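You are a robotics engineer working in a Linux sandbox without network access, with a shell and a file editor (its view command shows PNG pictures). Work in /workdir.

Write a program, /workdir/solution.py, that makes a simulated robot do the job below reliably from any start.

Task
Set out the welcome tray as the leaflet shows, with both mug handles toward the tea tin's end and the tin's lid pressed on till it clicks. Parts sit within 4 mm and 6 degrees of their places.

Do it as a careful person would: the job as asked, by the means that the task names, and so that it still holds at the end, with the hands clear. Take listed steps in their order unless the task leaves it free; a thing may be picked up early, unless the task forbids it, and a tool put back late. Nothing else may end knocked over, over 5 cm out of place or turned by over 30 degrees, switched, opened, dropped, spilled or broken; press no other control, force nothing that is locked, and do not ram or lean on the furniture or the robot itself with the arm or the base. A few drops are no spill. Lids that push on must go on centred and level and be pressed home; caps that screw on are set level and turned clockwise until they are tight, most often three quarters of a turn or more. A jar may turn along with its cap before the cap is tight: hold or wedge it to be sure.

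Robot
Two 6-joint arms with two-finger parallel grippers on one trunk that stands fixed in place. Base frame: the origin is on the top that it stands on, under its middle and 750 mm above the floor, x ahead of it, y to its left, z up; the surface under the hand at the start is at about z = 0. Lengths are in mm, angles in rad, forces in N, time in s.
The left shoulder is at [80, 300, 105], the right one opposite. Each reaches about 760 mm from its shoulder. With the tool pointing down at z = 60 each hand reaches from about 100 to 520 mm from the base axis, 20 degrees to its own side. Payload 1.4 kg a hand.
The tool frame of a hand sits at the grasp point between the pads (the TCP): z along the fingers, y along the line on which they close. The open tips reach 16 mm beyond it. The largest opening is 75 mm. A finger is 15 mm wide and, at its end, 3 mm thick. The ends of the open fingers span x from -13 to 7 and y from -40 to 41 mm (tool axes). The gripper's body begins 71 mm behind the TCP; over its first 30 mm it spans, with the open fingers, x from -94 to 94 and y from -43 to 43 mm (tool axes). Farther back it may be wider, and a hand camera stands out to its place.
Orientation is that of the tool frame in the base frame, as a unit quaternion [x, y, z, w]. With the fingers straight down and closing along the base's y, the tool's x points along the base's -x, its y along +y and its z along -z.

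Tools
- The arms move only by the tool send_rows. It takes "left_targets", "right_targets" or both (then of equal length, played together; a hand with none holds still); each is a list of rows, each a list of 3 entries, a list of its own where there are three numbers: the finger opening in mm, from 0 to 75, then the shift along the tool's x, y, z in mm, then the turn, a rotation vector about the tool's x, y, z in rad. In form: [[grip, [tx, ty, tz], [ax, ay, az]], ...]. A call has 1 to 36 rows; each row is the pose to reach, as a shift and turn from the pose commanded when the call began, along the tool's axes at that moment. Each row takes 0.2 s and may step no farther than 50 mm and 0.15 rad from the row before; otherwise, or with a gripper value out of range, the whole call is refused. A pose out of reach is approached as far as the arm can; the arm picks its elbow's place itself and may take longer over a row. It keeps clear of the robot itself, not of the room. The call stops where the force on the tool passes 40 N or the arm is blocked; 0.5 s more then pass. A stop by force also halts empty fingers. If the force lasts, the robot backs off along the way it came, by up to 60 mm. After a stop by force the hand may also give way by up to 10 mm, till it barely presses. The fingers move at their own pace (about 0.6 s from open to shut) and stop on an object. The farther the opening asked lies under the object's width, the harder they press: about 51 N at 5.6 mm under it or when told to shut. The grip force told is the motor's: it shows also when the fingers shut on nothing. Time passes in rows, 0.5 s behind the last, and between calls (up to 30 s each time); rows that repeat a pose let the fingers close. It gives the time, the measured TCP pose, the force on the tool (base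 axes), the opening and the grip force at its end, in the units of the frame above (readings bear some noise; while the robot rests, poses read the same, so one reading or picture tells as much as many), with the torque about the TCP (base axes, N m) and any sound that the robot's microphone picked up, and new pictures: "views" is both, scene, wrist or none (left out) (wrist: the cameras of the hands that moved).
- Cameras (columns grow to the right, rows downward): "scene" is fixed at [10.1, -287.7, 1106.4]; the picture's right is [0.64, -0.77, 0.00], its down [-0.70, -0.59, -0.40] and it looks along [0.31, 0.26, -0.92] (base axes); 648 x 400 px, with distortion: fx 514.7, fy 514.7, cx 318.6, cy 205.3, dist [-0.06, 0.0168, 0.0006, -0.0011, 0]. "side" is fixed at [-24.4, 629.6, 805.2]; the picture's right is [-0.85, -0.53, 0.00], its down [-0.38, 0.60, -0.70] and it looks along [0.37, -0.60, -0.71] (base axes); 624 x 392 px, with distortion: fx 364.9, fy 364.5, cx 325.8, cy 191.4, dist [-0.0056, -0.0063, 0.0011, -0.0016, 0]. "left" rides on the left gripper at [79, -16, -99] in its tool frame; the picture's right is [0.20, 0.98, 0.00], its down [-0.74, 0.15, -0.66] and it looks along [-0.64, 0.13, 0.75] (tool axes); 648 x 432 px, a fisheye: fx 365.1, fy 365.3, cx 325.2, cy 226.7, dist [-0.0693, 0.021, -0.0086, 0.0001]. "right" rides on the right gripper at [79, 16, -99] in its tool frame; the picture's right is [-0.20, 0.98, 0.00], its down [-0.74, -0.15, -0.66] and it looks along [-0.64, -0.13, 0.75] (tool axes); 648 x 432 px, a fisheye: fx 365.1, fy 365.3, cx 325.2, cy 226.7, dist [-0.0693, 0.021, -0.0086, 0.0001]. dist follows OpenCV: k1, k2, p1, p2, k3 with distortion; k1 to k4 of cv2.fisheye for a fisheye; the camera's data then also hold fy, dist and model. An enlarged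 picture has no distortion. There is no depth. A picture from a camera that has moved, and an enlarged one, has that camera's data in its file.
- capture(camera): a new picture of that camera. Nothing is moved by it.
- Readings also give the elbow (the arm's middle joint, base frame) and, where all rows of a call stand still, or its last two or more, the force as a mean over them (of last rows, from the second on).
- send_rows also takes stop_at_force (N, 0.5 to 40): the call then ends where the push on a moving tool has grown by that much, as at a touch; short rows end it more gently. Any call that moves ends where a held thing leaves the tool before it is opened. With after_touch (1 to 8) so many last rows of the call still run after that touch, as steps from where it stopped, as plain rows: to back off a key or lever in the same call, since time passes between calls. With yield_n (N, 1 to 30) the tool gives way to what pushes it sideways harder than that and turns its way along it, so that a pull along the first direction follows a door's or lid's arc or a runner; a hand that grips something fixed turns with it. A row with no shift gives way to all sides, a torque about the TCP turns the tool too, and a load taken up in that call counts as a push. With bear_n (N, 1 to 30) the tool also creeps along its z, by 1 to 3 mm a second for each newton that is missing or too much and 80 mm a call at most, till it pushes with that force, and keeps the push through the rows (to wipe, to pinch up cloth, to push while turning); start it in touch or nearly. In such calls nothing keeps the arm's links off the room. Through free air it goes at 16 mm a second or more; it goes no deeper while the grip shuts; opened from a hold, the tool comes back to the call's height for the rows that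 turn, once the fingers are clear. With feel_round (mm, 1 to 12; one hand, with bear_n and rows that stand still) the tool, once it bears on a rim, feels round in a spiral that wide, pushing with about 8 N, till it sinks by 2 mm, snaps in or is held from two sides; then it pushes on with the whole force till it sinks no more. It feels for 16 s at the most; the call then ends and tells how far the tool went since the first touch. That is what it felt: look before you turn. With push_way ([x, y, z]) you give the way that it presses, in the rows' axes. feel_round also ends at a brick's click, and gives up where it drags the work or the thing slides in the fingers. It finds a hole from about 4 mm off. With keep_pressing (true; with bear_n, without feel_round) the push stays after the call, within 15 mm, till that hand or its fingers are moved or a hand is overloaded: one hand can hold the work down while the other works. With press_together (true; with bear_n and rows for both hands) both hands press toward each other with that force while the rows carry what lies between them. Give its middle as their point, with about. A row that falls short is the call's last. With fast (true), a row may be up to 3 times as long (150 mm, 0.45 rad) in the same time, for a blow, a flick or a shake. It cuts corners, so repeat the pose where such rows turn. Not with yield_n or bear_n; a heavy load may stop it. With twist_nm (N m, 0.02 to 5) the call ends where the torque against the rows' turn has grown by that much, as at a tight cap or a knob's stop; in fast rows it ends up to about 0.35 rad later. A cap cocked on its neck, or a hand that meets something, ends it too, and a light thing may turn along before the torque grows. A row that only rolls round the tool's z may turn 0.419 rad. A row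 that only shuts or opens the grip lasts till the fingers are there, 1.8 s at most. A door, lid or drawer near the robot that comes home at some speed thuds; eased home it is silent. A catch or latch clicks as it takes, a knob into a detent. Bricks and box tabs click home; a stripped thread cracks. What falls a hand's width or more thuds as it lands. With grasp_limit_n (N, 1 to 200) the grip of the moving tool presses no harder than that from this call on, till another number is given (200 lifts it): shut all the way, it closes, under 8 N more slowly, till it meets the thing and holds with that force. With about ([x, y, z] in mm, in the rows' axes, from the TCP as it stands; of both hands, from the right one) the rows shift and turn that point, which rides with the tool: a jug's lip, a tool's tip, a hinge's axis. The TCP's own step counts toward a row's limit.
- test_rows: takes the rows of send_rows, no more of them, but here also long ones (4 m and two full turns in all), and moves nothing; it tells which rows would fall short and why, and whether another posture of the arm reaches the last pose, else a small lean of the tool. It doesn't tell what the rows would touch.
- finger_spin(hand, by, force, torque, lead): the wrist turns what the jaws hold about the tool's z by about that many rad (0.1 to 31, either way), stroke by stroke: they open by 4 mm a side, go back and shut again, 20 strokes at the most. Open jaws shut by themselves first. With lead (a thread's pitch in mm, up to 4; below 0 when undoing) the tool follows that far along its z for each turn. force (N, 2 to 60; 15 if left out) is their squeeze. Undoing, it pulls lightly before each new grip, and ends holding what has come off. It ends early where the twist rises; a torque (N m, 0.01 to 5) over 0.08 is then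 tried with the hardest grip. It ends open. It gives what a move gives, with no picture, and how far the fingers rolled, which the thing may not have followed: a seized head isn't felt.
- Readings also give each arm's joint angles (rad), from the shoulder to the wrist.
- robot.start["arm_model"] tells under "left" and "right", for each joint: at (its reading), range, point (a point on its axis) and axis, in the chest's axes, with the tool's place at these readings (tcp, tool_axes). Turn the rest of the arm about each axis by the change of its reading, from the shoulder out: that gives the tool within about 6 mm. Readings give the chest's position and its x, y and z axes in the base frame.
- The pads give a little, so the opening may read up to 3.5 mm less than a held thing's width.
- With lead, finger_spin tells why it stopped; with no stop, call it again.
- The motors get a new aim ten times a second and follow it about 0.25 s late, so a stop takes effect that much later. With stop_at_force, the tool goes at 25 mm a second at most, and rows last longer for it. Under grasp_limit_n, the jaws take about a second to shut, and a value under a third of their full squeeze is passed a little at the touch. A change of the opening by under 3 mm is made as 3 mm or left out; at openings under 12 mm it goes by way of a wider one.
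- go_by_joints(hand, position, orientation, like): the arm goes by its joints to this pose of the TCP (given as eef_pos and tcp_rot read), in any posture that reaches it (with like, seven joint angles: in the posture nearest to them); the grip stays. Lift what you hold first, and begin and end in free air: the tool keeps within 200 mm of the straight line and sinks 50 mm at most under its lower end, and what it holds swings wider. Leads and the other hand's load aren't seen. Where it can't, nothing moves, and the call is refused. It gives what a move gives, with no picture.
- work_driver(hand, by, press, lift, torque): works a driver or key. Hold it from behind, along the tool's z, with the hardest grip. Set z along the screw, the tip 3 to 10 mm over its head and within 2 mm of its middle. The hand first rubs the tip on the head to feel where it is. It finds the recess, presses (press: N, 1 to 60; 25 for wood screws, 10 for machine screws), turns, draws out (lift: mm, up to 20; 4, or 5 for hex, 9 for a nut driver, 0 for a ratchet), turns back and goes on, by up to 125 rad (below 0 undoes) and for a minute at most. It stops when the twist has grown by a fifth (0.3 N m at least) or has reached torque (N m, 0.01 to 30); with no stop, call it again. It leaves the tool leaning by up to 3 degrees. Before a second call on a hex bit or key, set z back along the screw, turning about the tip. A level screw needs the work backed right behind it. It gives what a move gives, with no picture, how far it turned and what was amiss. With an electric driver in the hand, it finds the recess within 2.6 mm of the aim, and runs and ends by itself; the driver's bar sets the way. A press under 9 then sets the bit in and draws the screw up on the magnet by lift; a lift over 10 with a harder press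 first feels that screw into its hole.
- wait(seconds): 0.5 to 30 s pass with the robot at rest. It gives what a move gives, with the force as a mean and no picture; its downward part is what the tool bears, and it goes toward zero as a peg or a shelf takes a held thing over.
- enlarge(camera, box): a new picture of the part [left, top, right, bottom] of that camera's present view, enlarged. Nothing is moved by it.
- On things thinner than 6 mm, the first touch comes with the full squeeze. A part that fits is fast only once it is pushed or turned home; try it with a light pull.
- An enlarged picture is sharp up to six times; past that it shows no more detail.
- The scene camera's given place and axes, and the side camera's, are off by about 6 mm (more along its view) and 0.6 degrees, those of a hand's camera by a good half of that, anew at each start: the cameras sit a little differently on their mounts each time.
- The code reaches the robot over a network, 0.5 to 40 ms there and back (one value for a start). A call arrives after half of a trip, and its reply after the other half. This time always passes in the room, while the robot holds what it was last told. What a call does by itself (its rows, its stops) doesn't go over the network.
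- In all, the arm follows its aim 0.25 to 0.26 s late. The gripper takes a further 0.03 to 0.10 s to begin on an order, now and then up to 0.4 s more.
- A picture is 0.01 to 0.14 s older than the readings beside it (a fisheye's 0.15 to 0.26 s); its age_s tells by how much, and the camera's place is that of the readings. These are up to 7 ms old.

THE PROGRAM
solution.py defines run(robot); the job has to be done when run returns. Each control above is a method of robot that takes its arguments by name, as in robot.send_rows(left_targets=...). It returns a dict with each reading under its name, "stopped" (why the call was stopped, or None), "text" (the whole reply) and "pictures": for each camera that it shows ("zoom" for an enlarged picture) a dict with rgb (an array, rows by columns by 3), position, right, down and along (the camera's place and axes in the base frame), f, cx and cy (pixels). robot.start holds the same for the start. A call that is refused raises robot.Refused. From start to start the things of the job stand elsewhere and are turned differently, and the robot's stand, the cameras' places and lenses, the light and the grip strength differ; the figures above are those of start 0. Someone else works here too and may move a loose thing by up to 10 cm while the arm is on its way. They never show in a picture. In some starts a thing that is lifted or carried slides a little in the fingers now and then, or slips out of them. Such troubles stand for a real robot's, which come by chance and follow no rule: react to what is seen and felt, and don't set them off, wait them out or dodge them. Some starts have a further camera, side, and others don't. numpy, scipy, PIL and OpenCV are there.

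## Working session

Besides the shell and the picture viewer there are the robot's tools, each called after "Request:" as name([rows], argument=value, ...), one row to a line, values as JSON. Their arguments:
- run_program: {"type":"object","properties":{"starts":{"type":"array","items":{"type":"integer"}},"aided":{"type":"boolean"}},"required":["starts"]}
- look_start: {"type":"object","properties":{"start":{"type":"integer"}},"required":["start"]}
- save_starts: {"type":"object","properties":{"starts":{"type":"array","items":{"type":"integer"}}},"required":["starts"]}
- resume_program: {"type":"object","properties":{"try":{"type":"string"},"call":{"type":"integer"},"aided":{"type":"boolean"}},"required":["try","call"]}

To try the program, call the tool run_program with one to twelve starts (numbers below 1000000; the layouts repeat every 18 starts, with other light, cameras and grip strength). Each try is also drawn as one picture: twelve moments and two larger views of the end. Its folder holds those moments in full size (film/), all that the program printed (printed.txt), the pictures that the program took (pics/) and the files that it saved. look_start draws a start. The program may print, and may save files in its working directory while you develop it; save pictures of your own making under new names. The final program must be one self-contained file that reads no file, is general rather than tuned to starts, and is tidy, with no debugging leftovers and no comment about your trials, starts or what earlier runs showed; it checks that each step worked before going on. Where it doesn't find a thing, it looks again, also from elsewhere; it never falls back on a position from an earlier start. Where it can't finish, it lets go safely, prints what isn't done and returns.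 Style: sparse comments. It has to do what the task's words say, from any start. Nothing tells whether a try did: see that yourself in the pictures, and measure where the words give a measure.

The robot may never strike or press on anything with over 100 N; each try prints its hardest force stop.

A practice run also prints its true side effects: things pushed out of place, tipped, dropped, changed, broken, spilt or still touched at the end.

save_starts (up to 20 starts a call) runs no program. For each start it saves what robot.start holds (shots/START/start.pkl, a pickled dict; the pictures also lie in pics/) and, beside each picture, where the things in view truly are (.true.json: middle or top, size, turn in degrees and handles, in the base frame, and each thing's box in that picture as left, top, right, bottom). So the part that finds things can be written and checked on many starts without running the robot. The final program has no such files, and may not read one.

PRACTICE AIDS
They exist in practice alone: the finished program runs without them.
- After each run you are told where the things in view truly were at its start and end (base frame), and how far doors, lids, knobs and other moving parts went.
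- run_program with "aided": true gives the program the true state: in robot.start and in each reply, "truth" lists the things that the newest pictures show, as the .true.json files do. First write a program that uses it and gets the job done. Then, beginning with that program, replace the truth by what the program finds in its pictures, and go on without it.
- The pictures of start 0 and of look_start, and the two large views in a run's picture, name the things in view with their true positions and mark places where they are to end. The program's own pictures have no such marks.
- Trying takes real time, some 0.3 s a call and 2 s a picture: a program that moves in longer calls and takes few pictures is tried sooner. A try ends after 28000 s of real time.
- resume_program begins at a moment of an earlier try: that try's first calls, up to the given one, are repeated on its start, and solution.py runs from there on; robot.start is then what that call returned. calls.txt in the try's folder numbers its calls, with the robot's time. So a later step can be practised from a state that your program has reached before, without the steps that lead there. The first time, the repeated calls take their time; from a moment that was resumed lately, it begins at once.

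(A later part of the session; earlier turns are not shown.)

Request:
run_program(starts=[56,60,61,63,64,65], aided=true)

```text
start 56: the program ran to its end; ended at 966 s after 680 calls; force stops 1, the hardest at 41 N; side effects: none; picture: runs/021_start56/film.png
truly, at the start (base frame, mm): welcome tray middle [294.0, 36.0, 11.0], turned 107.0 degrees; infuser mug middle [214.0, 333.0, 51.0], turned -162.0 degrees; tea infuser middle [327.0, 344.0, 43.0], turned 93.0 degrees; infuser lid middle [255.0, -377.0, 24.0], turned -87.0 degrees; mineral water bottle middle [410.0, -266.0, 90.0], turned -105.0 degrees; infuser mug middle [208.0, 444.0, 51.0], turned 153.0 degrees; tea infuser middle [321.0, 444.0, 43.0], turned 93.0 degrees; infuser lid middle [405.0, 399.0, 24.0], turned 93.0 degrees; mineral water bottle middle [400.0, -364.0, 90.0], turned 102.0 degrees; tea tin middle [312.0, -258.0, 43.0], turned -84.0 degrees; tin lid middle [225.0, -292.0, 16.0], turned 96.0 degrees; bottle board middle [317.0, -302.0, 4.0], turned -84.0 degrees; mug board middle [302.0, 393.0, 4.0], turned -87.0 degrees; duster middle [587.0, 435.0, 19.0], its own corners [[545.0, 437.0, 2.0], [530.0, 369.0, 18.0], [527.0, 366.0, 20.0], [618.0, 534.0, 2.0]], 25% lying open; duster middle [569.0, -309.0, 19.0], its own corners [[646.0, -290.0, 2.0], [553.0, -333.0, 2.0], [494.0, -418.0, 2.0], [628.0, -257.0, 5.0]], 29% lying open; tray leaflet middle [567.0, 53.0, 133.0], turned -86.0 degrees
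truly, at the end (base frame, mm): welcome tray middle [314.0, -44.0, 11.0], turned 97.0 degrees; infuser mug middle [214.0, 333.0, 51.0], turned -162.0 degrees; tea infuser middle [329.0, 346.0, 43.0], turned 100.0 degrees; infuser lid middle [267.0, -408.0, 24.0], turned -82.0 degrees; mineral water bottle middle [414.0, -286.0, 90.0], turned -100.0 degrees; infuser mug middle [208.0, 444.0, 51.0], turned 153.0 degrees; tea infuser middle [321.0, 444.0, 43.0], turned 93.0 degrees; infuser lid middle [405.0, 399.0, 24.0], turned 93.0 degrees; mineral water bottle middle [413.0, -385.0, 90.0], turned 107.0 degrees; tea tin middle [318.0, -285.0, 43.0], turned -110.0 degrees; tin lid middle [204.0, -188.0, 8.0], turned -4.0 degrees; mug board middle [302.0, 393.0, 4.0], turned -87.0 degrees; bottle board middle [324.0, -333.0, 4.0], turned -79.0 degrees; duster middle [569.0, -309.0, 19.0], its own corners [[646.0, -290.0, 2.0], [553.0, -333.0, 2.0], [494.0, -418.0, 2.0], [628.0, -257.0, 5.0]], 29% lying open; hand brush middle [440.0, -680.0, 69.0], turned 160.0 degrees; duster middle [587.0, 435.0, 19.0], its own corners [[545.0, 437.0, 2.0], [530.0, 369.0, 18.0], [527.0, 366.0, 20.0], [618.0, 534.0, 2.0]], 25% lying open
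the tin lid is not seen over its place
the tin lid is not seen over its place
the tin lid is not seen over its place
something is in the way of the left hand
something is in the way of the left hand
no grip reaches the tin lid and its place
tin lid turned to 0 True
something is in the way of the right hand
stopped in row 2 (right hand): the force on the tool passed its limit at 41 N (the readings are from after the stop); the commanded pose is now the measured one
something is in the way of the right hand
something is in the way of the right hand
the right hand has not closed on the tin lid alone
the right arm falls short
the right arm falls short
tin lid back False 6
infuser turned to 179 True
infuser back True 1
tin turned to 180 True
tin back True 1
Not in place: bottle, bottle, tin, tin lid, infuser lid, infuser lid, mug, mug, infuser, infuser
cpu 187 calls 680 MB 277

start 60: the program ran to its end; ended at 735 s after 460 calls; force stops 0; side effects: none; picture: runs/021_start60/film.png
truly, at the start (base frame, mm): welcome tray middle [324.0, 11.0, 11.0], turned -97.0 degrees; infuser mug middle [263.0, 281.0, 51.0], turned -165.0 degrees; tea infuser middle [377.0, 285.0, 43.0], turned 90.0 degrees; infuser lid middle [314.0, -410.0, 24.0], turned -131.0 degrees; mineral water bottle middle [449.0, -234.0, 90.0], turned 10.0 degrees; infuser mug middle [264.0, 392.0, 51.0], turned 150.0 degrees; tea infuser middle [377.0, 385.0, 43.0], turned 90.0 degrees; infuser lid middle [458.0, 335.0, 24.0], turned 90.0 degrees; mineral water bottle middle [418.0, -395.0, 90.0], turned -120.0 degrees; tea tin middle [365.0, -258.0, 43.0], turned 54.0 degrees; tin lid middle [275.0, -227.0, 16.0], turned 171.0 degrees; mug board middle [355.0, 335.0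, 4.0], turned -90.0 degrees; bottle board middle [355.0, -325.0, 4.0], turned -90.0 degrees; duster middle [637.0, 385.0, 19.0], its own corners [[595.0, 387.0, 2.0], [580.0, 319.0, 18.0], [577.0, 316.0, 20.0], [668.0, 484.0, 2.0]], 25% lying open; hand brush middle [490.0, -730.0, 69.0], turned 160.0 degrees; tray leaflet middle [625.0, -31.0, 133.0], turned -92.0 degrees
truly, at the end (base frame, mm): welcome tray middle [324.0, 11.0, 11.0], turned -97.0 degrees; infuser mug middle [263.0, 281.0, 51.0], turned -165.0 degrees; tea infuser middle [379.0, 286.0, 43.0], turned 114.0 degrees; infuser lid middle [314.0, -410.0, 24.0], turned -131.0 degrees; mineral water bottle middle [449.0, -234.0, 90.0], turned 10.0 degrees; infuser mug middle [264.0, 392.0, 51.0], turned 150.0 degrees; tea infuser middle [377.0, 385.0, 43.0], turned 90.0 degrees; infuser lid middle [448.0, 306.0, 24.0], turned 90.0 degrees; mineral water bottle middle [418.0, -395.0, 90.0], turned -120.0 degrees; tea tin middle [158.0, -392.0, 26.0], turned -46.0 degrees; tin lid middle [277.0, -228.0, 16.0], turned -149.0 degrees; mug board middle [355.0, 335.0, 4.0], turned -90.0 degrees; bottle board middle [355.0, -325.0, 4.0], turned -90.0 degrees; duster middle [619.0, -359.0, 19.0], its own corners [[696.0, -340.0, 2.0], [603.0, -383.0, 2.0], [544.0, -468.0, 2.0], [678.0, -307.0, 5.0]], 29% lying open
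the right arm falls short
tin lid turned to 179 True
tin lid back True 0
the left arm falls short
infuser turned to 84 True
infuser back True 0
tin turned to 179 True
the right arm falls short
the right arm falls short
the right arm falls short
the right arm falls short
the right arm falls short
the right arm falls short
tin back False 6
Not in place: bottle, bottle, tin, tin lid, infuser lid, infuser lid, mug, mug, infuser, infuser
cpu 167 calls 460 MB 277

start 61: the program ran to its end; ended at 700 s after 423 calls; force stops 0; side effects: none; picture: runs/021_start61/film.png
truly, at the start (base frame, mm): welcome tray middle [284.0, -17.0, 11.0], turned -96.0 degrees; infuser mug middle [215.0, 279.0, 51.0], turned -162.0 degrees; tea infuser middle [329.0, 288.0, 43.0], turned 93.0 degrees; infuser lid middle [310.0, -423.0, 24.0], turned -152.0 degrees; mineral water bottle middle [396.0, -295.0, 90.0], turned -84.0 degrees; infuser mug middle [211.0, 391.0, 51.0], turned 153.0 degrees; tea infuser middle [324.0, 388.0, 43.0], turned 93.0 degrees; infuser lid middle [407.0, 342.0, 24.0], turned 93.0 degrees; mineral water bottle middle [415.0, -419.0, 90.0], turned -52.0 degrees; tea tin middle [268.0, -261.0, 43.0], turned -143.0 degrees; tin lid middle [277.0, -339.0, 16.0], turned -90.0 degrees; mug board middle [304.0, 337.0, 4.0], turned -87.0 degrees; bottle board middle [303.0, -354.0, 4.0], turned -84.0 degrees; duster middle [569.0, -359.0, 19.0], its own corners [[646.0, -340.0, 2.0], [553.0, -383.0, 2.0], [494.0, -468.0, 2.0], [628.0, -307.0, 5.0]], 29% lying open; duster middle [587.0, 385.0, 19.0], its own corners [[545.0, 387.0, 2.0], [530.0, 319.0, 18.0], [527.0, 316.0, 20.0], [618.0, 484.0, 2.0]], 25% lying open; tray leaflet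 middle [527.0, -9.0, 133.0], turned -93.0 degrees
truly, at the end (base frame, mm): welcome tray middle [284.0, -17.0, 11.0], turned -96.0 degrees; infuser mug middle [207.0, 284.0, 51.0], turned -153.0 degrees; tea infuser middle [329.0, 287.0, 43.0], turned 44.0 degrees; infuser lid middle [310.0, -423.0, 24.0], turned -152.0 degrees; mineral water bottle middle [396.0, -295.0, 90.0], turned -84.0 degrees; infuser mug middle [211.0, 391.0, 51.0], turned 153.0 degrees; tea infuser middle [324.0, 388.0, 43.0], turned 93.0 degrees; infuser lid middle [401.0, 343.0, 24.0], turned 92.0 degrees; mineral water bottle middle [415.0, -419.0, 90.0], turned -52.0 degrees; tea tin middle [271.0, -262.0, 43.0], turned -158.0 degrees; tin lid middle [277.0, -339.0, 16.0], turned -90.0 degrees; bottle board middle [303.0, -354.0, 4.0], turned -84.0 degrees; mug board middle [304.0, 337.0, 4.0], turned -87.0 degrees; duster middle [569.0, -359.0, 19.0], its own corners [[646.0, -340.0, 2.0], [553.0, -383.0, 2.0], [494.0, -468.0, 2.0], [628.0, -307.0, 5.0]], 29% lying open; duster middle [585.0, 387.0, 17.0], its own corners [[542.0, 386.0, 2.0], [521.0, 324.0, 15.0], [517.0, 324.0, 17.0], [623.0, 487.0, 2.0]], 27% lying open; tray leaflet middle [527.0, -9.0, 133.0], turned -93.0 degrees
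tin lid turned to 0 True
tin lid back True 0
infuser turned to 180 True
infuser back True 1
tin turned to 180 True
tin back True 1
Not in place: bottle, bottle, tin, tin lid, infuser lid, infuser lid, mug, mug, infuser, infuser
cpu 150 calls 423 MB 282

start 63: the program ran to its end; ended at 1019 s after 662 calls; force stops 1, the hardest at 45 N; side effects: none; picture: runs/021_start63/film.png
truly, at the start (base frame, mm): welcome tray middle [337.0, 63.0, 11.0], turned -86.0 degrees; infuser mug middle [265.0, 325.0, 51.0], turned -165.0 degrees; tea infuser middle [380.0, 329.0, 43.0], turned 90.0 degrees; infuser lid middle [355.0, -325.0, 24.0], turned 90.0 degrees; mineral water bottle middle [465.0, -195.0, 90.0], turned 52.0 degrees; infuser mug middle [266.0, 436.0, 51.0], turned 150.0 degrees; tea infuser middle [379.0, 429.0, 43.0], turned 90.0 degrees; infuser lid middle [460.0, 379.0, 24.0], turned 90.0 degrees; mineral water bottle middle [473.0, -311.0, 90.0], turned 118.0 degrees; tea tin middle [327.0, -179.0, 43.0], turned 8.0 degrees; tin lid middle [265.0, -255.0, 16.0], turned 90.0 degrees; bottle board middle [355.0, -275.0, 4.0], turned -90.0 degrees; mug board middle [357.0, 379.0, 4.0], turned -90.0 degrees; duster middle [619.0, -309.0, 19.0], its own corners [[696.0, -290.0, 2.0], [603.0, -333.0, 2.0], [544.0, -418.0, 2.0], [678.0, -257.0, 5.0]], 29% lying open; hand brush middle [490.0, -680.0, 69.0], turned 160.0 degrees; duster middle [637.0, 435.0, 19.0], its own corners [[595.0, 437.0, 2.0], [580.0, 369.0, 18.0], [577.0, 366.0, 20.0], [668.0, 534.0, 2.0]], 25% lying open
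truly, at the end (base frame, mm): welcome tray middle [337.0, 63.0, 11.0], turned -86.0 degrees; infuser mug middle [265.0, 325.0, 51.0], turned -165.0 degrees; tea infuser middle [380.0, 327.0, 43.0], turned 158.0 degrees; infuser lid middle [356.0, -326.0, 24.0], turned 90.0 degrees; mineral water bottle middle [465.0, -195.0, 90.0], turned 52.0 degrees; infuser mug middle [266.0, 436.0, 51.0], turned 150.0 degrees; tea infuser middle [379.0, 429.0, 43.0], turned 90.0 degrees; infuser lid middle [460.0, 379.0, 24.0], turned 90.0 degrees; mineral water bottle middle [473.0, -312.0, 90.0], turned 118.0 degrees; tea tin middle [330.0, -180.0, 43.0], turned -33.0 degrees; tin lid middle [267.0, -257.0, 16.0], turned 105.0 degrees; bottle board middle [355.0, -276.0, 4.0], turned -90.0 degrees; mug board middle [357.0, 379.0, 4.0], turned -90.0 degrees; hand brush middle [490.0, -680.0, 69.0], turned 160.0 degrees; duster middle [619.0, -309.0, 19.0], its own corners [[696.0, -290.0, 2.0], [603.0, -333.0, 2.0], [544.0, -418.0, 2.0], [678.0, -257.0, 5.0]], 29% lying open
tin lid turned to 91 True
tin lid back True 1
infuser turned to 179 True
stopped in row 2 (left hand): the force on the tool passed its limit at 45 N (the readings are from after the stop); the commanded pose is now the measured one
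the infuser is not seen over its place
the infuser is not seen over its place
the left arm falls short
the left arm falls short
infuser back True 1
tin turned to 179 True
tin back True 1
Not in place: bottle, bottle, tin, tin lid, infuser lid, infuser lid, mug, mug, infuser, infuser
cpu 232 calls 662 MB 275

start 64: the program ran to its end; ended at 1191 s after 500 calls; force stops 0; side effects: none; picture: runs/021_start64/film.png
truly, at the start (base frame, mm): welcome tray middle [322.0, 45.0, 11.0], turned -94.0 degrees; infuser mug middle [211.0, 357.0, 51.0], turned -164.0 degrees; tea infuser middle [325.0, 363.0, 43.0], turned 91.0 degrees; infuser lid middle [335.0, -367.0, 24.0], turned -101.0 degrees; mineral water bottle middle [386.0, -199.0, 90.0], turned -1.0 degrees; infuser mug middle [211.0, 469.0, 51.0], turned 151.0 degrees; tea infuser middle [324.0, 463.0, 43.0], turned 91.0 degrees; infuser lid middle [406.0, 414.0, 24.0], turned 91.0 degrees; mineral water bottle middle [420.0, -313.0, 90.0], turned -137.0 degrees; tea tin middle [313.0, -188.0, 43.0], turned -90.0 degrees; tin lid middle [220.0, -215.0, 16.0], turned 136.0 degrees; bottle board middle [305.0, -275.0, 4.0], turned -90.0 degrees; mug board middle [303.0, 412.0, 4.0], turned -89.0 degrees; duster middle [587.0, 435.0, 19.0], its own corners [[545.0, 437.0, 2.0], [530.0, 369.0, 18.0], [527.0, 366.0, 20.0], [618.0, 534.0, 2.0]], 25% lying open; duster middle [569.0, -309.0, 19.0], its own corners [[646.0, -290.0, 2.0], [553.0, -333.0, 2.0], [494.0, -418.0, 2.0], [628.0, -257.0, 5.0]], 29% lying open; tray leaflet middle [561.0, 42.0, 133.0], turned -88.0 degrees
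truly, at the end (base frame, mm): welcome tray middle [322.0, 46.0, 11.0], turned -94.0 degrees; infuser mug middle [211.0, 357.0, 51.0], turned -164.0 degrees; tea infuser middle [328.0, 364.0, 43.0], turned 75.0 degrees; infuser lid middle [335.0, -367.0, 24.0], turned -101.0 degrees; mineral water bottle middle [386.0, -199.0, 90.0], turned -1.0 degrees; infuser mug middle [211.0, 469.0, 51.0], turned 151.0 degrees; tea infuser middle [324.0, 463.0, 43.0], turned 91.0 degrees; infuser lid middle [406.0, 414.0, 24.0], turned 91.0 degrees; mineral water bottle middle [420.0, -313.0, 90.0], turned -137.0 degrees; tea tin middle [316.0, -190.0, 43.0], turned -157.0 degrees; tin lid middle [219.0, -214.0, 16.0], turned 44.0 degrees; mug board middle [303.0, 412.0, 4.0], turned -89.0 degrees; bottle board middle [305.0, -275.0, 4.0], turned -90.0 degrees; duster middle [569.0, -309.0, 19.0], its own corners [[646.0, -290.0, 2.0], [553.0, -333.0, 2.0], [494.0, -418.0, 2.0], [628.0, -257.0, 5.0]], 29% lying open; hand brush middle [440.0, -680.0, 69.0], turned 160.0 degrees; duster middle [587.0, 435.0, 19.0], its own corners [[545.0, 437.0, 2.0], [530.0, 369.0, 18.0], [527.0, 366.0, 20.0], [618.0, 534.0, 2.0]], 25% lying open
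tin lid turned to 179 True
tin lid back True 0
no free way for the left arm
infuser turned to 84 True
the infuser is not to be found
the infuser is not to be found
the infuser is not to be found
infuser back True 3
tin turned to 178 True
tin back True 1
Not in place: bottle, bottle, tin, tin lid, infuser lid, infuser lid, mug, mug, infuser, infuser
cpu 546 calls 500 MB 321

start 65: the program ran to its end; ended at 1441 s after 544 calls; force stops 0; side effects: tea infuser0 on the floor; picture: runs/021_start65/film.png
truly, at the start (base frame, mm): welcome tray middle [270.0, -95.0, 11.0], turned -90.0 degrees; infuser mug middle [208.0, 187.0, 51.0], turned -168.0 degrees; tea infuser middle [322.0, 184.0, 43.0], turned 87.0 degrees; infuser lid middle [224.0, -328.0, 24.0], turned 154.0 degrees; mineral water bottle middle [416.0, -476.0, 90.0], turned 173.0 degrees; infuser mug middle [216.0, 298.0, 51.0], turned 147.0 degrees; tea infuser middle [328.0, 284.0, 43.0], turned 87.0 degrees; infuser lid middle [406.0, 229.0, 24.0], turned 87.0 degrees; mineral water bottle middle [316.0, -482.0, 90.0], turned -137.0 degrees; tea tin middle [323.0, -359.0, 43.0], turned 95.0 degrees; tin lid middle [218.0, -487.0, 16.0], turned -74.0 degrees; mug board middle [303.0, 235.0, 4.0], turned -93.0 degrees; bottle board middle [305.0, -425.0, 4.0], turned -90.0 degrees; duster middle [587.0, 285.0, 19.0], its own corners [[545.0, 287.0, 2.0], [530.0, 219.0, 18.0], [527.0, 216.0, 20.0], [618.0, 384.0, 2.0]], 25% lying open; tray leaflet middle [554.0, -147.0, 133.0], turned -90.0 degrees; duster middle [569.0, -459.0, 19.0], its own corners [[646.0, -440.0, 2.0], [553.0, -483.0, 2.0], [494.0, -568.0, 2.0], [628.0, -407.0, 5.0]], 29% lying open
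truly, at the end (base frame, mm): welcome tray middle [270.0, -95.0, 11.0], turned -90.0 degrees; infuser mug middle [208.0, 187.0, 51.0], turned -168.0 degrees; tea infuser middle [56.0, 643.0, -720.0], turned -114.0 degrees; infuser lid middle [228.0, -328.0, 24.0], turned 153.0 degrees; mineral water bottle middle [416.0, -476.0, 90.0], turned 173.0 degrees; infuser mug middle [216.0, 298.0, 51.0], turned 147.0 degrees; tea infuser middle [328.0, 284.0, 43.0], turned 87.0 degrees; infuser lid middle [406.0, 229.0, 24.0], turned 87.0 degrees; mineral water bottle middle [316.0, -482.0, 90.0], turned -137.0 degrees; tea tin middle [325.0, -359.0, 43.0], turned 73.0 degrees; tin lid middle [219.0, -489.0, 16.0], turned 14.0 degrees; mug board middle [303.0, 235.0, 4.0], turned -93.0 degrees; bottle board middle [305.0, -425.0, 4.0], turned -90.0 degrees; tray leaflet middle [554.0, -147.0, 133.0], turned -90.0 degrees; duster middle [587.0, 285.0, 19.0], its own corners [[545.0, 287.0, 2.0], [530.0, 219.0, 18.0], [527.0, 216.0, 20.0], [618.0, 384.0, 2.0]], 25% lying open; duster middle [569.0, -459.0, 19.0], its own corners [[646.0, -440.0, 2.0], [553.0, -483.0, 2.0], [494.0, -568.0, 2.0], [628.0, -407.0, 5.0]], 29% lying open
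tin lid turned to 180 True
tin lid back True 0
the infuser is not to be found
infuser turned to 83 False
the infuser is not to be found
the infuser is not to be found
the infuser is not to be found
the infuser is not to be found
the infuser is not to be found
the infuser is not to be found
the infuser is not to be found
infuser back False 6
tin turned to 91 True
tin back True 2
Not in place: bottle, bottle, tin, tin lid, infuser lid, infuser lid, mug, mug, infuser, infuser
cpu 844 calls 544 MB 350
```

```bash
cd /workdir && ls && wc -l src/*.py && diff -r src src_020 | head -150
```

```text
build.sh
dev
mont.py
nn.sh
pics
runs
shots
solution.py
src
src_013
src_016
src_018
src_020
start0
v
   129 src/a_geometry.py
   231 src/b_shapes.py
   381 src/c_sight.py
   132 src/d_arm.py
   396 src/e_cell.py
   167 src/f_plan.py
   369 src/g_hand.py
   168 src/h_job.py
   210 src/z_debug.py
  2183 total
diff -r src/b_shapes.py src_020/b_shapes.py
196,197c196
<         paint=[('red', face((20, 15), (8, 15), spread=ALL_ROUND) + face((27.2, 7)))],
<         solids=[drum(27.5, 0, 15)], rests=[UPRIGHT, lying(27.2)]),
---
>         paint=[('red', face((20, 15), (8, 15), spread=ALL_ROUND) + face((27.2, 7)))], solids=[drum(27.5, 0, 15)]),
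diff -r src/f_plan.py src_020/f_plan.py
17c17
< ACROSS, UNDER = (-90, -72, 72, 90), (-140, -130, 130, 140)
---
> ACROSS = (-90, -72, 72, 90)
22,24c22,23
<     'tin': [Grip('tin', 52, 36, 4, t) for t in range(-55, 70, 10)] + [Grip('tin', 52, 30, 5, t) for t in ACROSS + UNDER],
<     'tin lid': [Grip('tin lid', 55, 2.5, 10, t) for t in range(-55, 60, 10)]
<     + [Grip('tin lid', 55, 4.5, 10, t) for t in UNDER],
---
>     'tin': [Grip('tin', 52, 36, 4, t) for t in range(-55, 70, 10)] + [Grip('tin', 52, 30, 5, t) for t in ACROSS],
>     'tin lid': [Grip('tin lid', 55, 2.5, 10, t) for t in range(-25, 50, 10)],
27c26
<     + [Grip('infuser', 54, 16, 7, t) for t in (-105, -90, 90, 105) + UNDER],
---
>     + [Grip('infuser', 54, 16, 7, t) for t in (-105, -90, 90, 105)],
92c91
<         grips, spins, fallen = GRIPS[thing.kind], SPINS, FALLEN < lean(pose) < np.pi - FALLEN
---
>         grips, spins, fallen = GRIPS[thing.kind], SPINS, lean(pose) > FALLEN
diff -r src/g_hand.py src_020/g_hand.py
4c4
< SLIDE = np.array([1, 0.2, 1, 0.004, 0.02, 0.018])
---
> SLIDE = np.array([1, 0.2, 1, 0.004, 0.02, 0.01])
diff -r src/z_debug.py src_020/z_debug.py
144,179d143
< FLIP = True
< 
< 
< def _flip_work(s):
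<     s.survey()
<     for kind in ('tin lid', 'infuser', 'tin'):
<         t = min(s.parts[kind], key=lambda t: abs(t.middle()[1]))
<         home = Place(None, shift(*t.pose()[:2, 3], s.level(t.middle())), 0)
<         tab = lambda T: {a: s.table(a, t, T, 8) for a in s.arms}
<         flat = shift(*-apply(t.shape.rests[1], t.shape.middle)[:2]) @ t.shape.rests[1]
<         over = Place(None, home.seat @ t.shape.tipped(180), 0)
<         first, last = tab(t.pose()), tab(over.pose())
<         seats = s.free_seats(t, SPINS[::3] @ flat, t.middle(), 24)
<         cost = [s.best(t, first, m)[0] + s.best(t, m, last)[0] for m in map(tab, seats)]
<         note('FLIP', kind, min(cost))
<         if np.isfinite(min(cost)):
<             s.attempt(s.carry, t, Place(None, seats[np.argmin(cost)], 0))
<             s.attempt(s.carry, t, over)
<         for a in s.arms:
<             s.attempt(s.park, a)
<         print(kind, 'turned to', round(lean(t.pose()) / DEG), t.known)
<         t.known = False
<         note('UNFLIP', kind)
<         for _ in range(7):
<             s.attempt(s.carry, t, home)
<             if home.has(t):
<                 break
<         print(kind, 'back', home.has(t), _)
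< 
< 
< if FLIP:
<     Job.work = _flip_work
<     Job.sits = lambda s, t, p: p.has(t)
<     Job.press = lambda s, t, p: None
< 
< 
```

```bash
cd /workdir && ls runs | tail -20 && df -h . | tail -1 && cat build.sh nn.sh
```

```text
019_start39
019_start41
019_start44
019_start51
019_start53
019_start55
020_start38
020_start40
020_start42
020_start43
020_start45
020_start46
020_start47
020_start48
021_start56
021_start60
021_start61
021_start63
021_start64
021_start65
/dev/vda        252G   11G   72G  13% /
#!/bin/sh
cd /workdir
cat src/[a-z]_*.py > dev/core.py
if [ "$1" = final ]; then cat src/[a-y]_*.py | grep -vE '^\s*(note|check)\(|#D$' | python3 -c "import sys;print(sys.stdin.read().rstrip())" > solution.py; else cp dev/core.py solution.py; fi
python3 -c "import ast;ast.parse(open('solution.py').read())"
#!/bin/sh
# nn.sh RUN FROM TO
awk -v a=$2 -v b=$3 '$1>=a && $1<=b' /workdir/runs/$1/notes.txt | grep -v " settle [012] " | sed 's/| lead.*//' | cut -c1-160
```

```bash
cd /workdir && cat src/a_geometry.py src/b_shapes.py
```

```text
"""Sets out the welcome tray: bottles, tea tin and its lid, mugs, infusers and their lids.

Known shapes are fitted to the edges in the pictures. One Kalman filter holds the places of the
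things together with the errors of arms and cameras. Lengths are in mm, poses are 4 x 4 matrices.
"""
import collections
import itertools

import cv2
import numpy as np
from scipy.linalg import block_diag
from scipy.spatial import ConvexHull, cKDTree
from scipy.spatial.transform import Rotation

DEG = np.pi / 180
X, Y, Z = 0, 1, 2
DOWN = np.diag([-1.0, 1.0, -1.0, 1.0])
norm = np.linalg.norm
rng = np.random.default_rng(0)


class Trouble(Exception):
    """A step did not work out; it may be tried again."""


# ---------------------------------------------------------------- poses

def unit(v):
    return v / (norm(v, axis=-1, keepdims=True) + 1e-9)


def shift(x=0.0, y=0.0, z=0.0):
    T = np.zeros(np.broadcast(x, y, z).shape + (4, 4)) + np.eye(4)
    T[..., 0, 3], T[..., 1, 3], T[..., 2, 3] = x, y, z
    return T


def turn(axis, angle):
    T = np.zeros(np.shape(angle) + (4, 4)) + np.eye(4)
    i, j = (axis + 1) % 3, (axis + 2) % 3
    T[..., i, i] = T[..., j, j] = np.cos(angle)
    T[..., j, i], T[..., i, j] = np.sin(angle), -np.sin(angle)
    return T


def frame(rotation, position):
    T = shift(*np.moveaxis(np.asarray(position, float), -1, 0))
    T[..., :3, :3] = rotation
    return T


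def screw(d):
    """The pose of a shift d[:3] and a rotation vector d[3:]."""
    angle = norm(d[..., 3:], axis=-1)[..., None, None] + 1e-12
    K = np.cross(np.eye(3), d[..., None, 3:]) / angle
    return frame(np.eye(3) + np.sin(angle) * K + (1 - np.cos(angle)) * K @ K, d[..., :3])


def unscrew(T):
    v = Rotation.from_matrix(T[..., :3, :3].reshape(-1, 3, 3)).as_rotvec()
    return np.concatenate([T[..., :3, 3], v.reshape(T.shape[:-2] + (3,))], -1)


def inverse(T):
    R = np.swapaxes(T[..., :3, :3], -1, -2)
    return frame(R, -(R @ T[..., :3, 3:])[..., 0])


def apply(T, points):
    if np.ndim(points) == 1:
        return T[..., :3, :3] @ points + T[..., :3, 3]
    return points @ np.swapaxes(T[..., :3, :3], -1, -2) + T[..., None, :3, 3]


def lean(T):
    return np.arccos(np.clip(T[..., 2, 2], -1, 1))


def heading(T):
    return np.arctan2(T[..., 1, 0], T[..., 0, 0])


def grid(*axes):
    return np.stack(np.meshgrid(*axes, indexing='ij'), -1).reshape(-1, len(axes)).astype(float)


# ---------------------------------------------------------------- kinematics

CHAIN = [((0, 0, 0), Z), ((20, 0, 0), Y), ((0, 0, 264), Y), ((-60, 0, 245), Y), ((0, 0, 74), X), ((0, 0, 0), Z)]
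FLANGE = shift(44, 0, 166.26)
FOREARM, CRANK = np.hypot(245, 60), np.arctan2(60, 245)
LOW = np.array([-2.58, -1.535, CRANK + 0.25, -1.535, -1.535, -2.059])
HIGH = np.array([2.58, 2.059, 3.054, 1.535, 1.535, 2.059])


def links(side, q):
    """The frames of the six joints and of the tool; side is 1 for the left arm, -1 for the right."""
    T, frames = shift(60, 300 * side, 105), []
    for k, (offset, axis) in enumerate(CHAIN):
        T = T @ shift(*offset) @ turn(axis, q[..., k])
        frames.append(T)
    return frames + [T @ FLANGE]


def joints(side, T):
    """Inverse kinematics; an unreachable pose gives a stretched elbow, which is beyond the limits."""
    W = shift(-60, -300 * side, -105) @ T @ inverse(FLANGE)
    base = np.arctan2(W[..., 1, 3], W[..., 0, 3])
    M = turn(Z, -base) @ W
    swing = -np.arcsin(np.clip(M[..., 1, 2], -1, 1))
    pitch = np.arctan2(M[..., 0, 2], M[..., 2, 2]) % (2 * np.pi)
    roll = heading(turn(X, -swing) @ turn(Y, -pitch) @ M)
    r, z = M[..., 0, 3] - 20 - 74 * np.sin(pitch), M[..., 2, 3] - 74 * np.cos(pitch)
    bend = np.arccos(np.clip((r * r + z * z - 264 ** 2 - FOREARM ** 2) / (2 * 264 * FOREARM), -1, 1))
    shoulder = np.arctan2(r, z) - np.arctan2(FOREARM * np.sin(bend), 264 + FOREARM * np.cos(bend))
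    return np.stack([base, shoulder, bend + CRANK, pitch - shoulder - bend - CRANK, swing, roll], -1)


def leeway(q):
    return np.minimum(q - LOW, HIGH - q).min(-1)


def torques(frames, point, force):
    """The joint torques (N m) of a force (N) that acts at a point of the hand."""
    F = np.stack(frames[:6], -3)
    axes = np.stack([T[..., :3, axis] for T, (_, axis) in zip(frames, CHAIN)], -2)
    return (np.cross(point[..., None, :] - F[..., :3, 3], force) * axes).sum(-1) / 1000


# ---------------------------------------------------------------- shapes

def box(low, high):
    return grid(*zip(low, high))


def outline(a, b, z, weight=1.0):
    c = [(a, b, z), (-a, b, z), (-a, -b, z), (a, -b, z)]
    return [(c[i - 1], c[i], weight) for i in range(4)]


def hull_hides(planes, points, rays, lengths, grow=0.0):
    depth, rate = points @ planes[:, :3].T + planes[:, 3] - grow, rays @ planes[:, :3].T + 1e-12
    t = -depth / rate
    enter, leave = np.where(rate < 0, t, 0).max(1), np.where(rate > 0, t, np.inf).min(1)
    return np.maximum(enter, 0) < np.minimum(leave, lengths)


def lathe_hides(profile, points, rays, lengths):
    (x, y, z), (dx, dy, dz) = points.T[:, :, None], rays.T[:, :, None]
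    (r0, z0), (r1, z1) = profile[:-1, :2].T, profile[1:, :2].T
    flat = z0 == z1
    slope = (r1 - r0) / np.where(flat, 1, z1 - z0)
    with np.errstate(all='ignore'):
        t = (z0 - z) / dz
        r = np.hypot(x + t * dx, y + t * dy)
        hit = flat & (t > 1) & (t < lengths[:, None]) & ((r - r0) * (r - r1) < 0)
        m = r0 + slope * (z - z0)
        a, b = dx * dx + dy * dy - (slope * dz) ** 2, x * dx + y * dy - m * slope * dz
        root = np.sqrt(b * b - a * (x * x + y * y - m * m))
        for t in ((-b - root) / a, (-b + root) / a):
            hit |= ~flat & (t > 1) & (t < lengths[:, None]) & ((z + t * dz - z0) * (z + t * dz - z1) <= 0)
    return hit.any(1)


class Shape:
    """What a thing looks like and the room it takes.

    lathes: (centre, profile), the profile in rows of radius, height and weight of the edge there
    paint: (colour, points on the surface); on a round thing they face its x axis
    solids: blocks as centre, half sizes and a radius round their upright edges
    rests: the poses in which it can lie on a level top
    """

    def __init__(self, lathes=(), lines=(), hulls=(), tube=None, paint=(), solids=(), rests=(np.eye(4),)):
        self.lathes = [(np.array(c, float), np.array(p, float)) for c, p in lathes]
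        self.hulls = [np.unique(ConvexHull(h).equations.round(6), axis=0) for h in hulls]
        self.tube, self.rests, self.solids = tube, rests, np.array(solids, float).reshape(-1, 7)
        self.round = len(lathes) == 1
        self.symmetric = self.round and tube is None
        self.paint = [(colour, np.array(points, float)) for colour, points in paint]
        rows = []
        for centre, profile in self.lathes:
            for r, z, weight in profile[profile[:, 2] > 0]:
                a = np.linspace(0, 2 * np.pi, int(24 + 1.3 * r), endpoint=False)
                ring = np.c_[np.cos(a), np.sin(a), 0 * a] * r
                rows.append(np.c_[centre + ring + [0, 0, z], np.cross([0, 0, a[1]], ring), weight + 0 * a])
        self.fixed = np.vstack(rows + [self.stroke(*line) for line in lines])
        low, high = self.fixed[:, :3].min(0), self.fixed[:, :3].max(0)
        self.middle, self.size = (low + high) / 2, high - low
        self.reach = norm(self.size) / 2 + (0 if tube is None else 15)
        self.skin = np.array([(x + p * np.sign(np.cos(a)) + r * np.cos(a), y + q * np.sign(np.sin(a)) + r * np.sin(a), z + dz)
                              for x, y, z, p, q, h, r in self.solids for a in np.arange(12) * np.pi / 6
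                              for dz in np.linspace(-h, h, 2 + int(h / 18))])
        self.sketches = None

    @staticmethod
    def stroke(a, b, weight):
        a, step = np.array(a, float), np.subtract(b, a)
        n = int(min(norm(step) / 2.5 + 1, 45))
        return np.c_[a + np.outer(np.arange(n) + 0.5, step / n), np.tile(np.r_[step / n, weight], (n, 1))]

    def edges(self, eye):
        """The edges seen from eye, in rows of point, tangent and weight."""
        rows = [self.fixed]
        for centre, profile in self.lathes:
            e = eye - centre
            for (r0, z0, _), (r1, z1, _) in zip(profile[:-1], profile[1:]):
                if z1 - z0 > 2.5:
                    c = (r0 + (r1 - r0) / (z1 - z0) * (e[2] - z0)) / (np.hypot(e[0], e[1]) + 1e-9)
                    for a in np.arctan2(e[1], e[0]) + np.array([-1, 1]) * np.arccos(c) if abs(c) < 0.97 else ():
                        out = np.array([np.cos(a), np.sin(a), 0])
                        rows.append(self.stroke(centre + r0 * out + [0, 0, z0], centre + r1 * out + [0, 0, z1], 1))
        if self.tube is not None:
            path, radius = self.tube
            mid, step = (path[1:] + path[:-1]) / 2, np.diff(path, axis=0)
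            across = unit(np.cross(step, eye - mid)) * radius
            rows += [np.c_[mid + sign * across, step, np.ones(len(mid))] for sign in (-1, 1)]
        rows = np.vstack(rows)
        return rows[~self.hides(rows[:, :3], eye)]

    def hides(self, points, eye):
        lengths = norm(eye - points, axis=1)
        rays = (eye - points) / lengths[:, None]
        hidden = np.zeros(len(points), bool)
        for centre, profile in self.lathes:
            top = profile[:, 1].max()
            miss = norm(np.cross(centre + [0, 0, top / 2] - points, rays), axis=1)
            near = miss < np.hypot(profile[:, 0].max(), top / 2)
            if near.any():
                hidden[near] |= lathe_hides(profile, points[near] - centre, rays[near], lengths[near])
        for planes in self.hulls:
            hidden |= hull_hides(planes, points, rays, lengths, -0.1)
        return hidden

    def sketch(self, poses, eye):
        """Poses turned to face the eye, and for each a few of the edges that show from there."""
        if self.sketches is None:
            angles = (np.arange(12) + 0.5) * np.pi / 12 if self.round else [0]
            self.sketches = []
            for a in angles:
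                rows = self.edges(self.middle + 400 * np.array([np.sin(a), 0, np.cos(a)]))
                if self.round:
                    rows = rows[np.hypot(rows[:, 0], rows[:, 1]) < self.size[0] / 2 + 1]
                share = np.cumsum(rows[:, 6] * norm(rows[:, 3:6], axis=1))
                self.sketches.append(rows[np.searchsorted(share, (np.arange(80) + 0.5) / 80 * share[-1]), :6])
            self.sketches = np.array(self.sketches)
        if not self.round:
            return poses, np.zeros(len(poses), int)
        e = unit(apply(inverse(poses), eye) - self.middle)
        return poses @ turn(Z, np.arctan2(e[:, 1], e[:, 0])), (np.arccos(e[:, 2]) * 11.999 / np.pi).astype(int)

    def tipped(self, degrees):
        T = turn(Y, degrees * DEG)
        return shift(z=-apply(T, self.fixed[:, :3])[:, 2].min()) @ T

    def distance(self, points):
        """Signed distance from points in the thing's own frame."""
        best = np.inf
        for x, y, z, a, b, h, r in self.solids:
            u, v = np.abs(points[..., 0] - x) - a, np.abs(points[..., 1] - y) - b
            side = np.hypot(np.maximum(u, 0), np.maximum(v, 0)) + np.minimum(np.maximum(u, v), 0) - r
            top = np.abs(points[..., 2] - z) - h
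            outside = np.hypot(np.maximum(side, 0), np.maximum(top, 0))
            best = np.minimum(best, outside + np.minimum(np.maximum(side, top), 0))
        return best


def drum(radius, bottom, top, x=0, y=0):
    return x, y, (bottom + top) / 2, 0, 0, (top - bottom) / 2, radius


def face(*spots, spread=(-0.7, 0, 0.7)):
    return [(r * np.cos(a), r * np.sin(a), z) for r, z in spots for a in spread]


def turned(profile, **more):
    return Shape([((0, 0, 0), profile)], **more)


def lying(radius, tilt=90):
    return shift(z=radius) @ turn(Y, tilt * DEG)


ALL_ROUND = np.arange(6) * np.pi / 3
UPRIGHT = np.eye(4)
TOPS = {'tray': 10, 'board': 8}
RINGS = {'bottle': [(-60, 52), (60, 52)], 'mug': [(0, -42), (-120, -42)], 'tin': [(125, -42)]}
BORES = {'bottle': 28.4, 'mug': 35.4, 'tin': 27.4}
HANDLE = np.array([(x, 0, 73) for x in (36, 40, 44)]
                  + [(48.2 + 10 * np.sin(a), 0, 63 + 10 * np.cos(a)) for a in np.linspace(0, np.pi / 2, 5)]
                  + [(58.2, 0, z) for z in np.linspace(59.8, 43.8, 6)]
                  + [(48.2 + 10 * np.cos(a), 0, 40.6 - 10 * np.sin(a)) for a in np.linspace(0, np.pi / 2, 5)]
                  + [(x, 0, 30.6) for x in (44, 40, 36)])

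SHAPES = {
    'tray': Shape(
        [((x, y, 0), [(r + 4.8, 10, .5), (r + 4.8, 21.2, 1), (r + 1.3, 21.2, 1), (r, 18.1, 1), (r, 10, .5)])
         for kind, r in BORES.items() for x, y in RINGS[kind]],
        outline(178, 98, 22) + outline(172.7, 92.7, 22) + outline(178, 98, 4) + outline(172.7, 92.7, 10, .5),
        [box((-178, -98, 0), (178, -92.7, 22)), box((-178, 92.7, 0), (178, 98, 22)),
         box((-178, -98, 0), (-172.7, 98, 22)), box((172.7, -98, 0), (178, 98, 22))],
        paint=[('wood', [(-145, 60, 10), (0, 60, 10), (145, 60, 10), (-60, -50, 10), (65, -50, 10)])],
        solids=[(0, 0, 5, 178, 98, 5, 0)] + [(0, 95.3 * s, 11, 178, 2.7, 11, 0) for s in (-1, 1)]
        + [(175.3 * s, 0, 11, 2.7, 98, 11, 0) for s in (-1, 1)]
        + [drum(r + 4.8, 0, 21.2, x, y) for kind, r in BORES.items() for x, y in RINGS[kind]]),
    'board': Shape(
        (), outline(99.4, 134.4, 8) + outline(99.4, 134.4, 1.7), [box((-99.4, -134.4, 1.7), (99.4, 134.4, 8))],
        paint=[('pine', grid((-85, 0, 85), (-120, -40, 40, 120), [8]))], solids=[(0, 0, 4, 100, 135, 4, 0)]),
    'leaflet': Shape(
        (), outline(148.5, 210, 0), paint=[('grey', grid((-135, 0, 135), (-195, -100, 0, 100, 195), [0]))],
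        solids=[(0, 0, -30, 150, 210, 31, 0)], rests=[shift(z=134) @ turn(Y, -59 * DEG)]),
    'bottle': turned(
        [(0, 0, 0), (22, 0, .5), (26.6, 3.3, .5), (26.6, 104.3, 0), (11.6, 145, 0), (11.6, 150, 0), (13.5, 150, 1),
         (13.5, 164, 1), (0, 164, 0)],
        paint=[('green', face((26.6, 14), (26.6, 96), (23, 114), (17, 130)))],
        solids=[drum(27, 0, 112), drum(22, 112, 130), drum(14.5, 130, 164)],
        rests=[UPRIGHT, lying(27), lying(27, 80)]),
    'tin': turned(
        [(0, 0, 0), (23.9, 0, .5), (25.4, 2, .5), (25.4, 60.3, 1), (23.7, 60.3, .5), (23.7, 68, .5), (22.2, 70, 1),
         (0, 70, 0)],
        paint=[('red', face((25.4, 15), (25.4, 32), (25.4, 50))), ('grey', face((12, 70)))],
        solids=[drum(26, 0, 70)], rests=[UPRIGHT, lying(26)]),
    'tin lid': turned(
        [(0, 0, 0), (27.2, 0, 1), (27.2, 13.5, 1), (26.1, 15, .5), (0, 15, 0)],
        paint=[('red', face((20, 15), (8, 15), spread=ALL_ROUND) + face((27.2, 7)))],
        solids=[drum(27.5, 0, 15)], rests=[UPRIGHT, lying(27.2)]),
    'mug': turned(
        [(0, 0, 0), (30.2, 0, .5), (34.1, 5.6, .5), (34.1, 74, 1), (34.1, 79, 1), (34.1, 83.5, 1), (32.6, 85, 0),
         (30.4, 84, 1), (30.4, 5, 0), (0, 5, 0)], tube=(HANDLE, 4),
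        paint=[('grey', face((34, 20), (34, 45), (34, 64)) + face((15, 85), spread=ALL_ROUND))],
        solids=[drum(34, 0, 85), (46, 0, 52, 12, 0, 25, 4.5)], rests=[UPRIGHT, lying(34)]),
    'infuser': turned(
        [(0, 0, 0), (22.9, 0, .5), (26.9, 4, .5), (26.9, 55, 0), (33, 55, 1), (33, 58.1, 1), (27.1, 58.1, .5),
         (27.1, 69, 1), (24.3, 68, 1), (24.3, 3, 0), (0, 3, 0)],
        paint=[('grey', face((27, 15), (27, 40), (27, 63)) + face((12, 69), spread=ALL_ROUND))],
        solids=[drum(27, 0, 69), drum(33, 55, 58)], rests=[UPRIGHT, lying(27, 83)]),
    'infuser lid': turned(
        [(0, 0, 0), (20.5, 0, .5), (23.8, 3.1, 0), (23.8, 6.3, 0), (28.9, 6.3, 1), (28.9, 9.2, 1), (6.8, 14.2, .5),
         (8.6, 17.7, 0), (8.6, 29.2, .5), (6.5, 31, 1), (0, 31, 0)],
        paint=[('teal', face((24, 10), (15, 12), spread=ALL_ROUND) + face((8.6, 23)))],
        solids=[drum(29, 0, 12), drum(9, 12, 31)]),
}

# A finger in the tool's axes, with y counted outward from its gripping face.
KNUCKLE = [(7.7, 0, -13), (-28, 0, -13), (7.7, 7, -13), (-28, 6, -13)]
FINGER = [np.array(KNUCKLE + [(7.6, 0, 16), (-3, 0, 16), (7.6, 2.5, 16), (-3, 2.5, 16)], float),
          np.array(KNUCKLE + [(7, 24, -50), (7, 24, -68), (7, 3, -68), (-72, 3, -54), (-72, 3, -68),
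                              (-72, 16, -54), (-72, 16, -68)], float)]
FINGER_HULLS = [ConvexHull(h).equations for h in FINGER]
FINGER_SKIN = np.unique(np.round([a + (b - a) * t for h in FINGER for a, b in itertools.combinations(h, 2)
                                  if a[0] == b[0] or (a[0] < 0) == (b[0] < 0) or a[2] == b[2]
                                  for t in np.linspace(0, 1, 2 + int(norm(b - a) / 22))]), axis=0)
FINGER_SKIN = FINGER_SKIN[np.unique(FINGER_SKIN // [12, 5, 12], axis=0, return_index=True)[1]]
PALM = ConvexHull(box((-94, -52, -100), (14, 52, -66))).equations
PALM_BALLS = np.c_[grid((-76, -52, -28, -3), (-42, -14, 14, 42), [-86]), np.full(16, 18)]
OPEN_JAWS = Shape(lines=[(np.multiply(a, [1, s, 1]), np.multiply(b, [1, s, 1]), w) for s in (-1, 1) for a, b, w in (
    ((-6.9, 36.8, 10), (-48, 39.5, -34.6), 1), ((7.6, 40.4, 11), (7.8, 44.5, -13), 1),
    ((7.8, 44.5, -13), (6.9, 60.85, -49.9), 1), ((7.6, 36.7, 8), (7.2, 40.8, -55), .5))])
```

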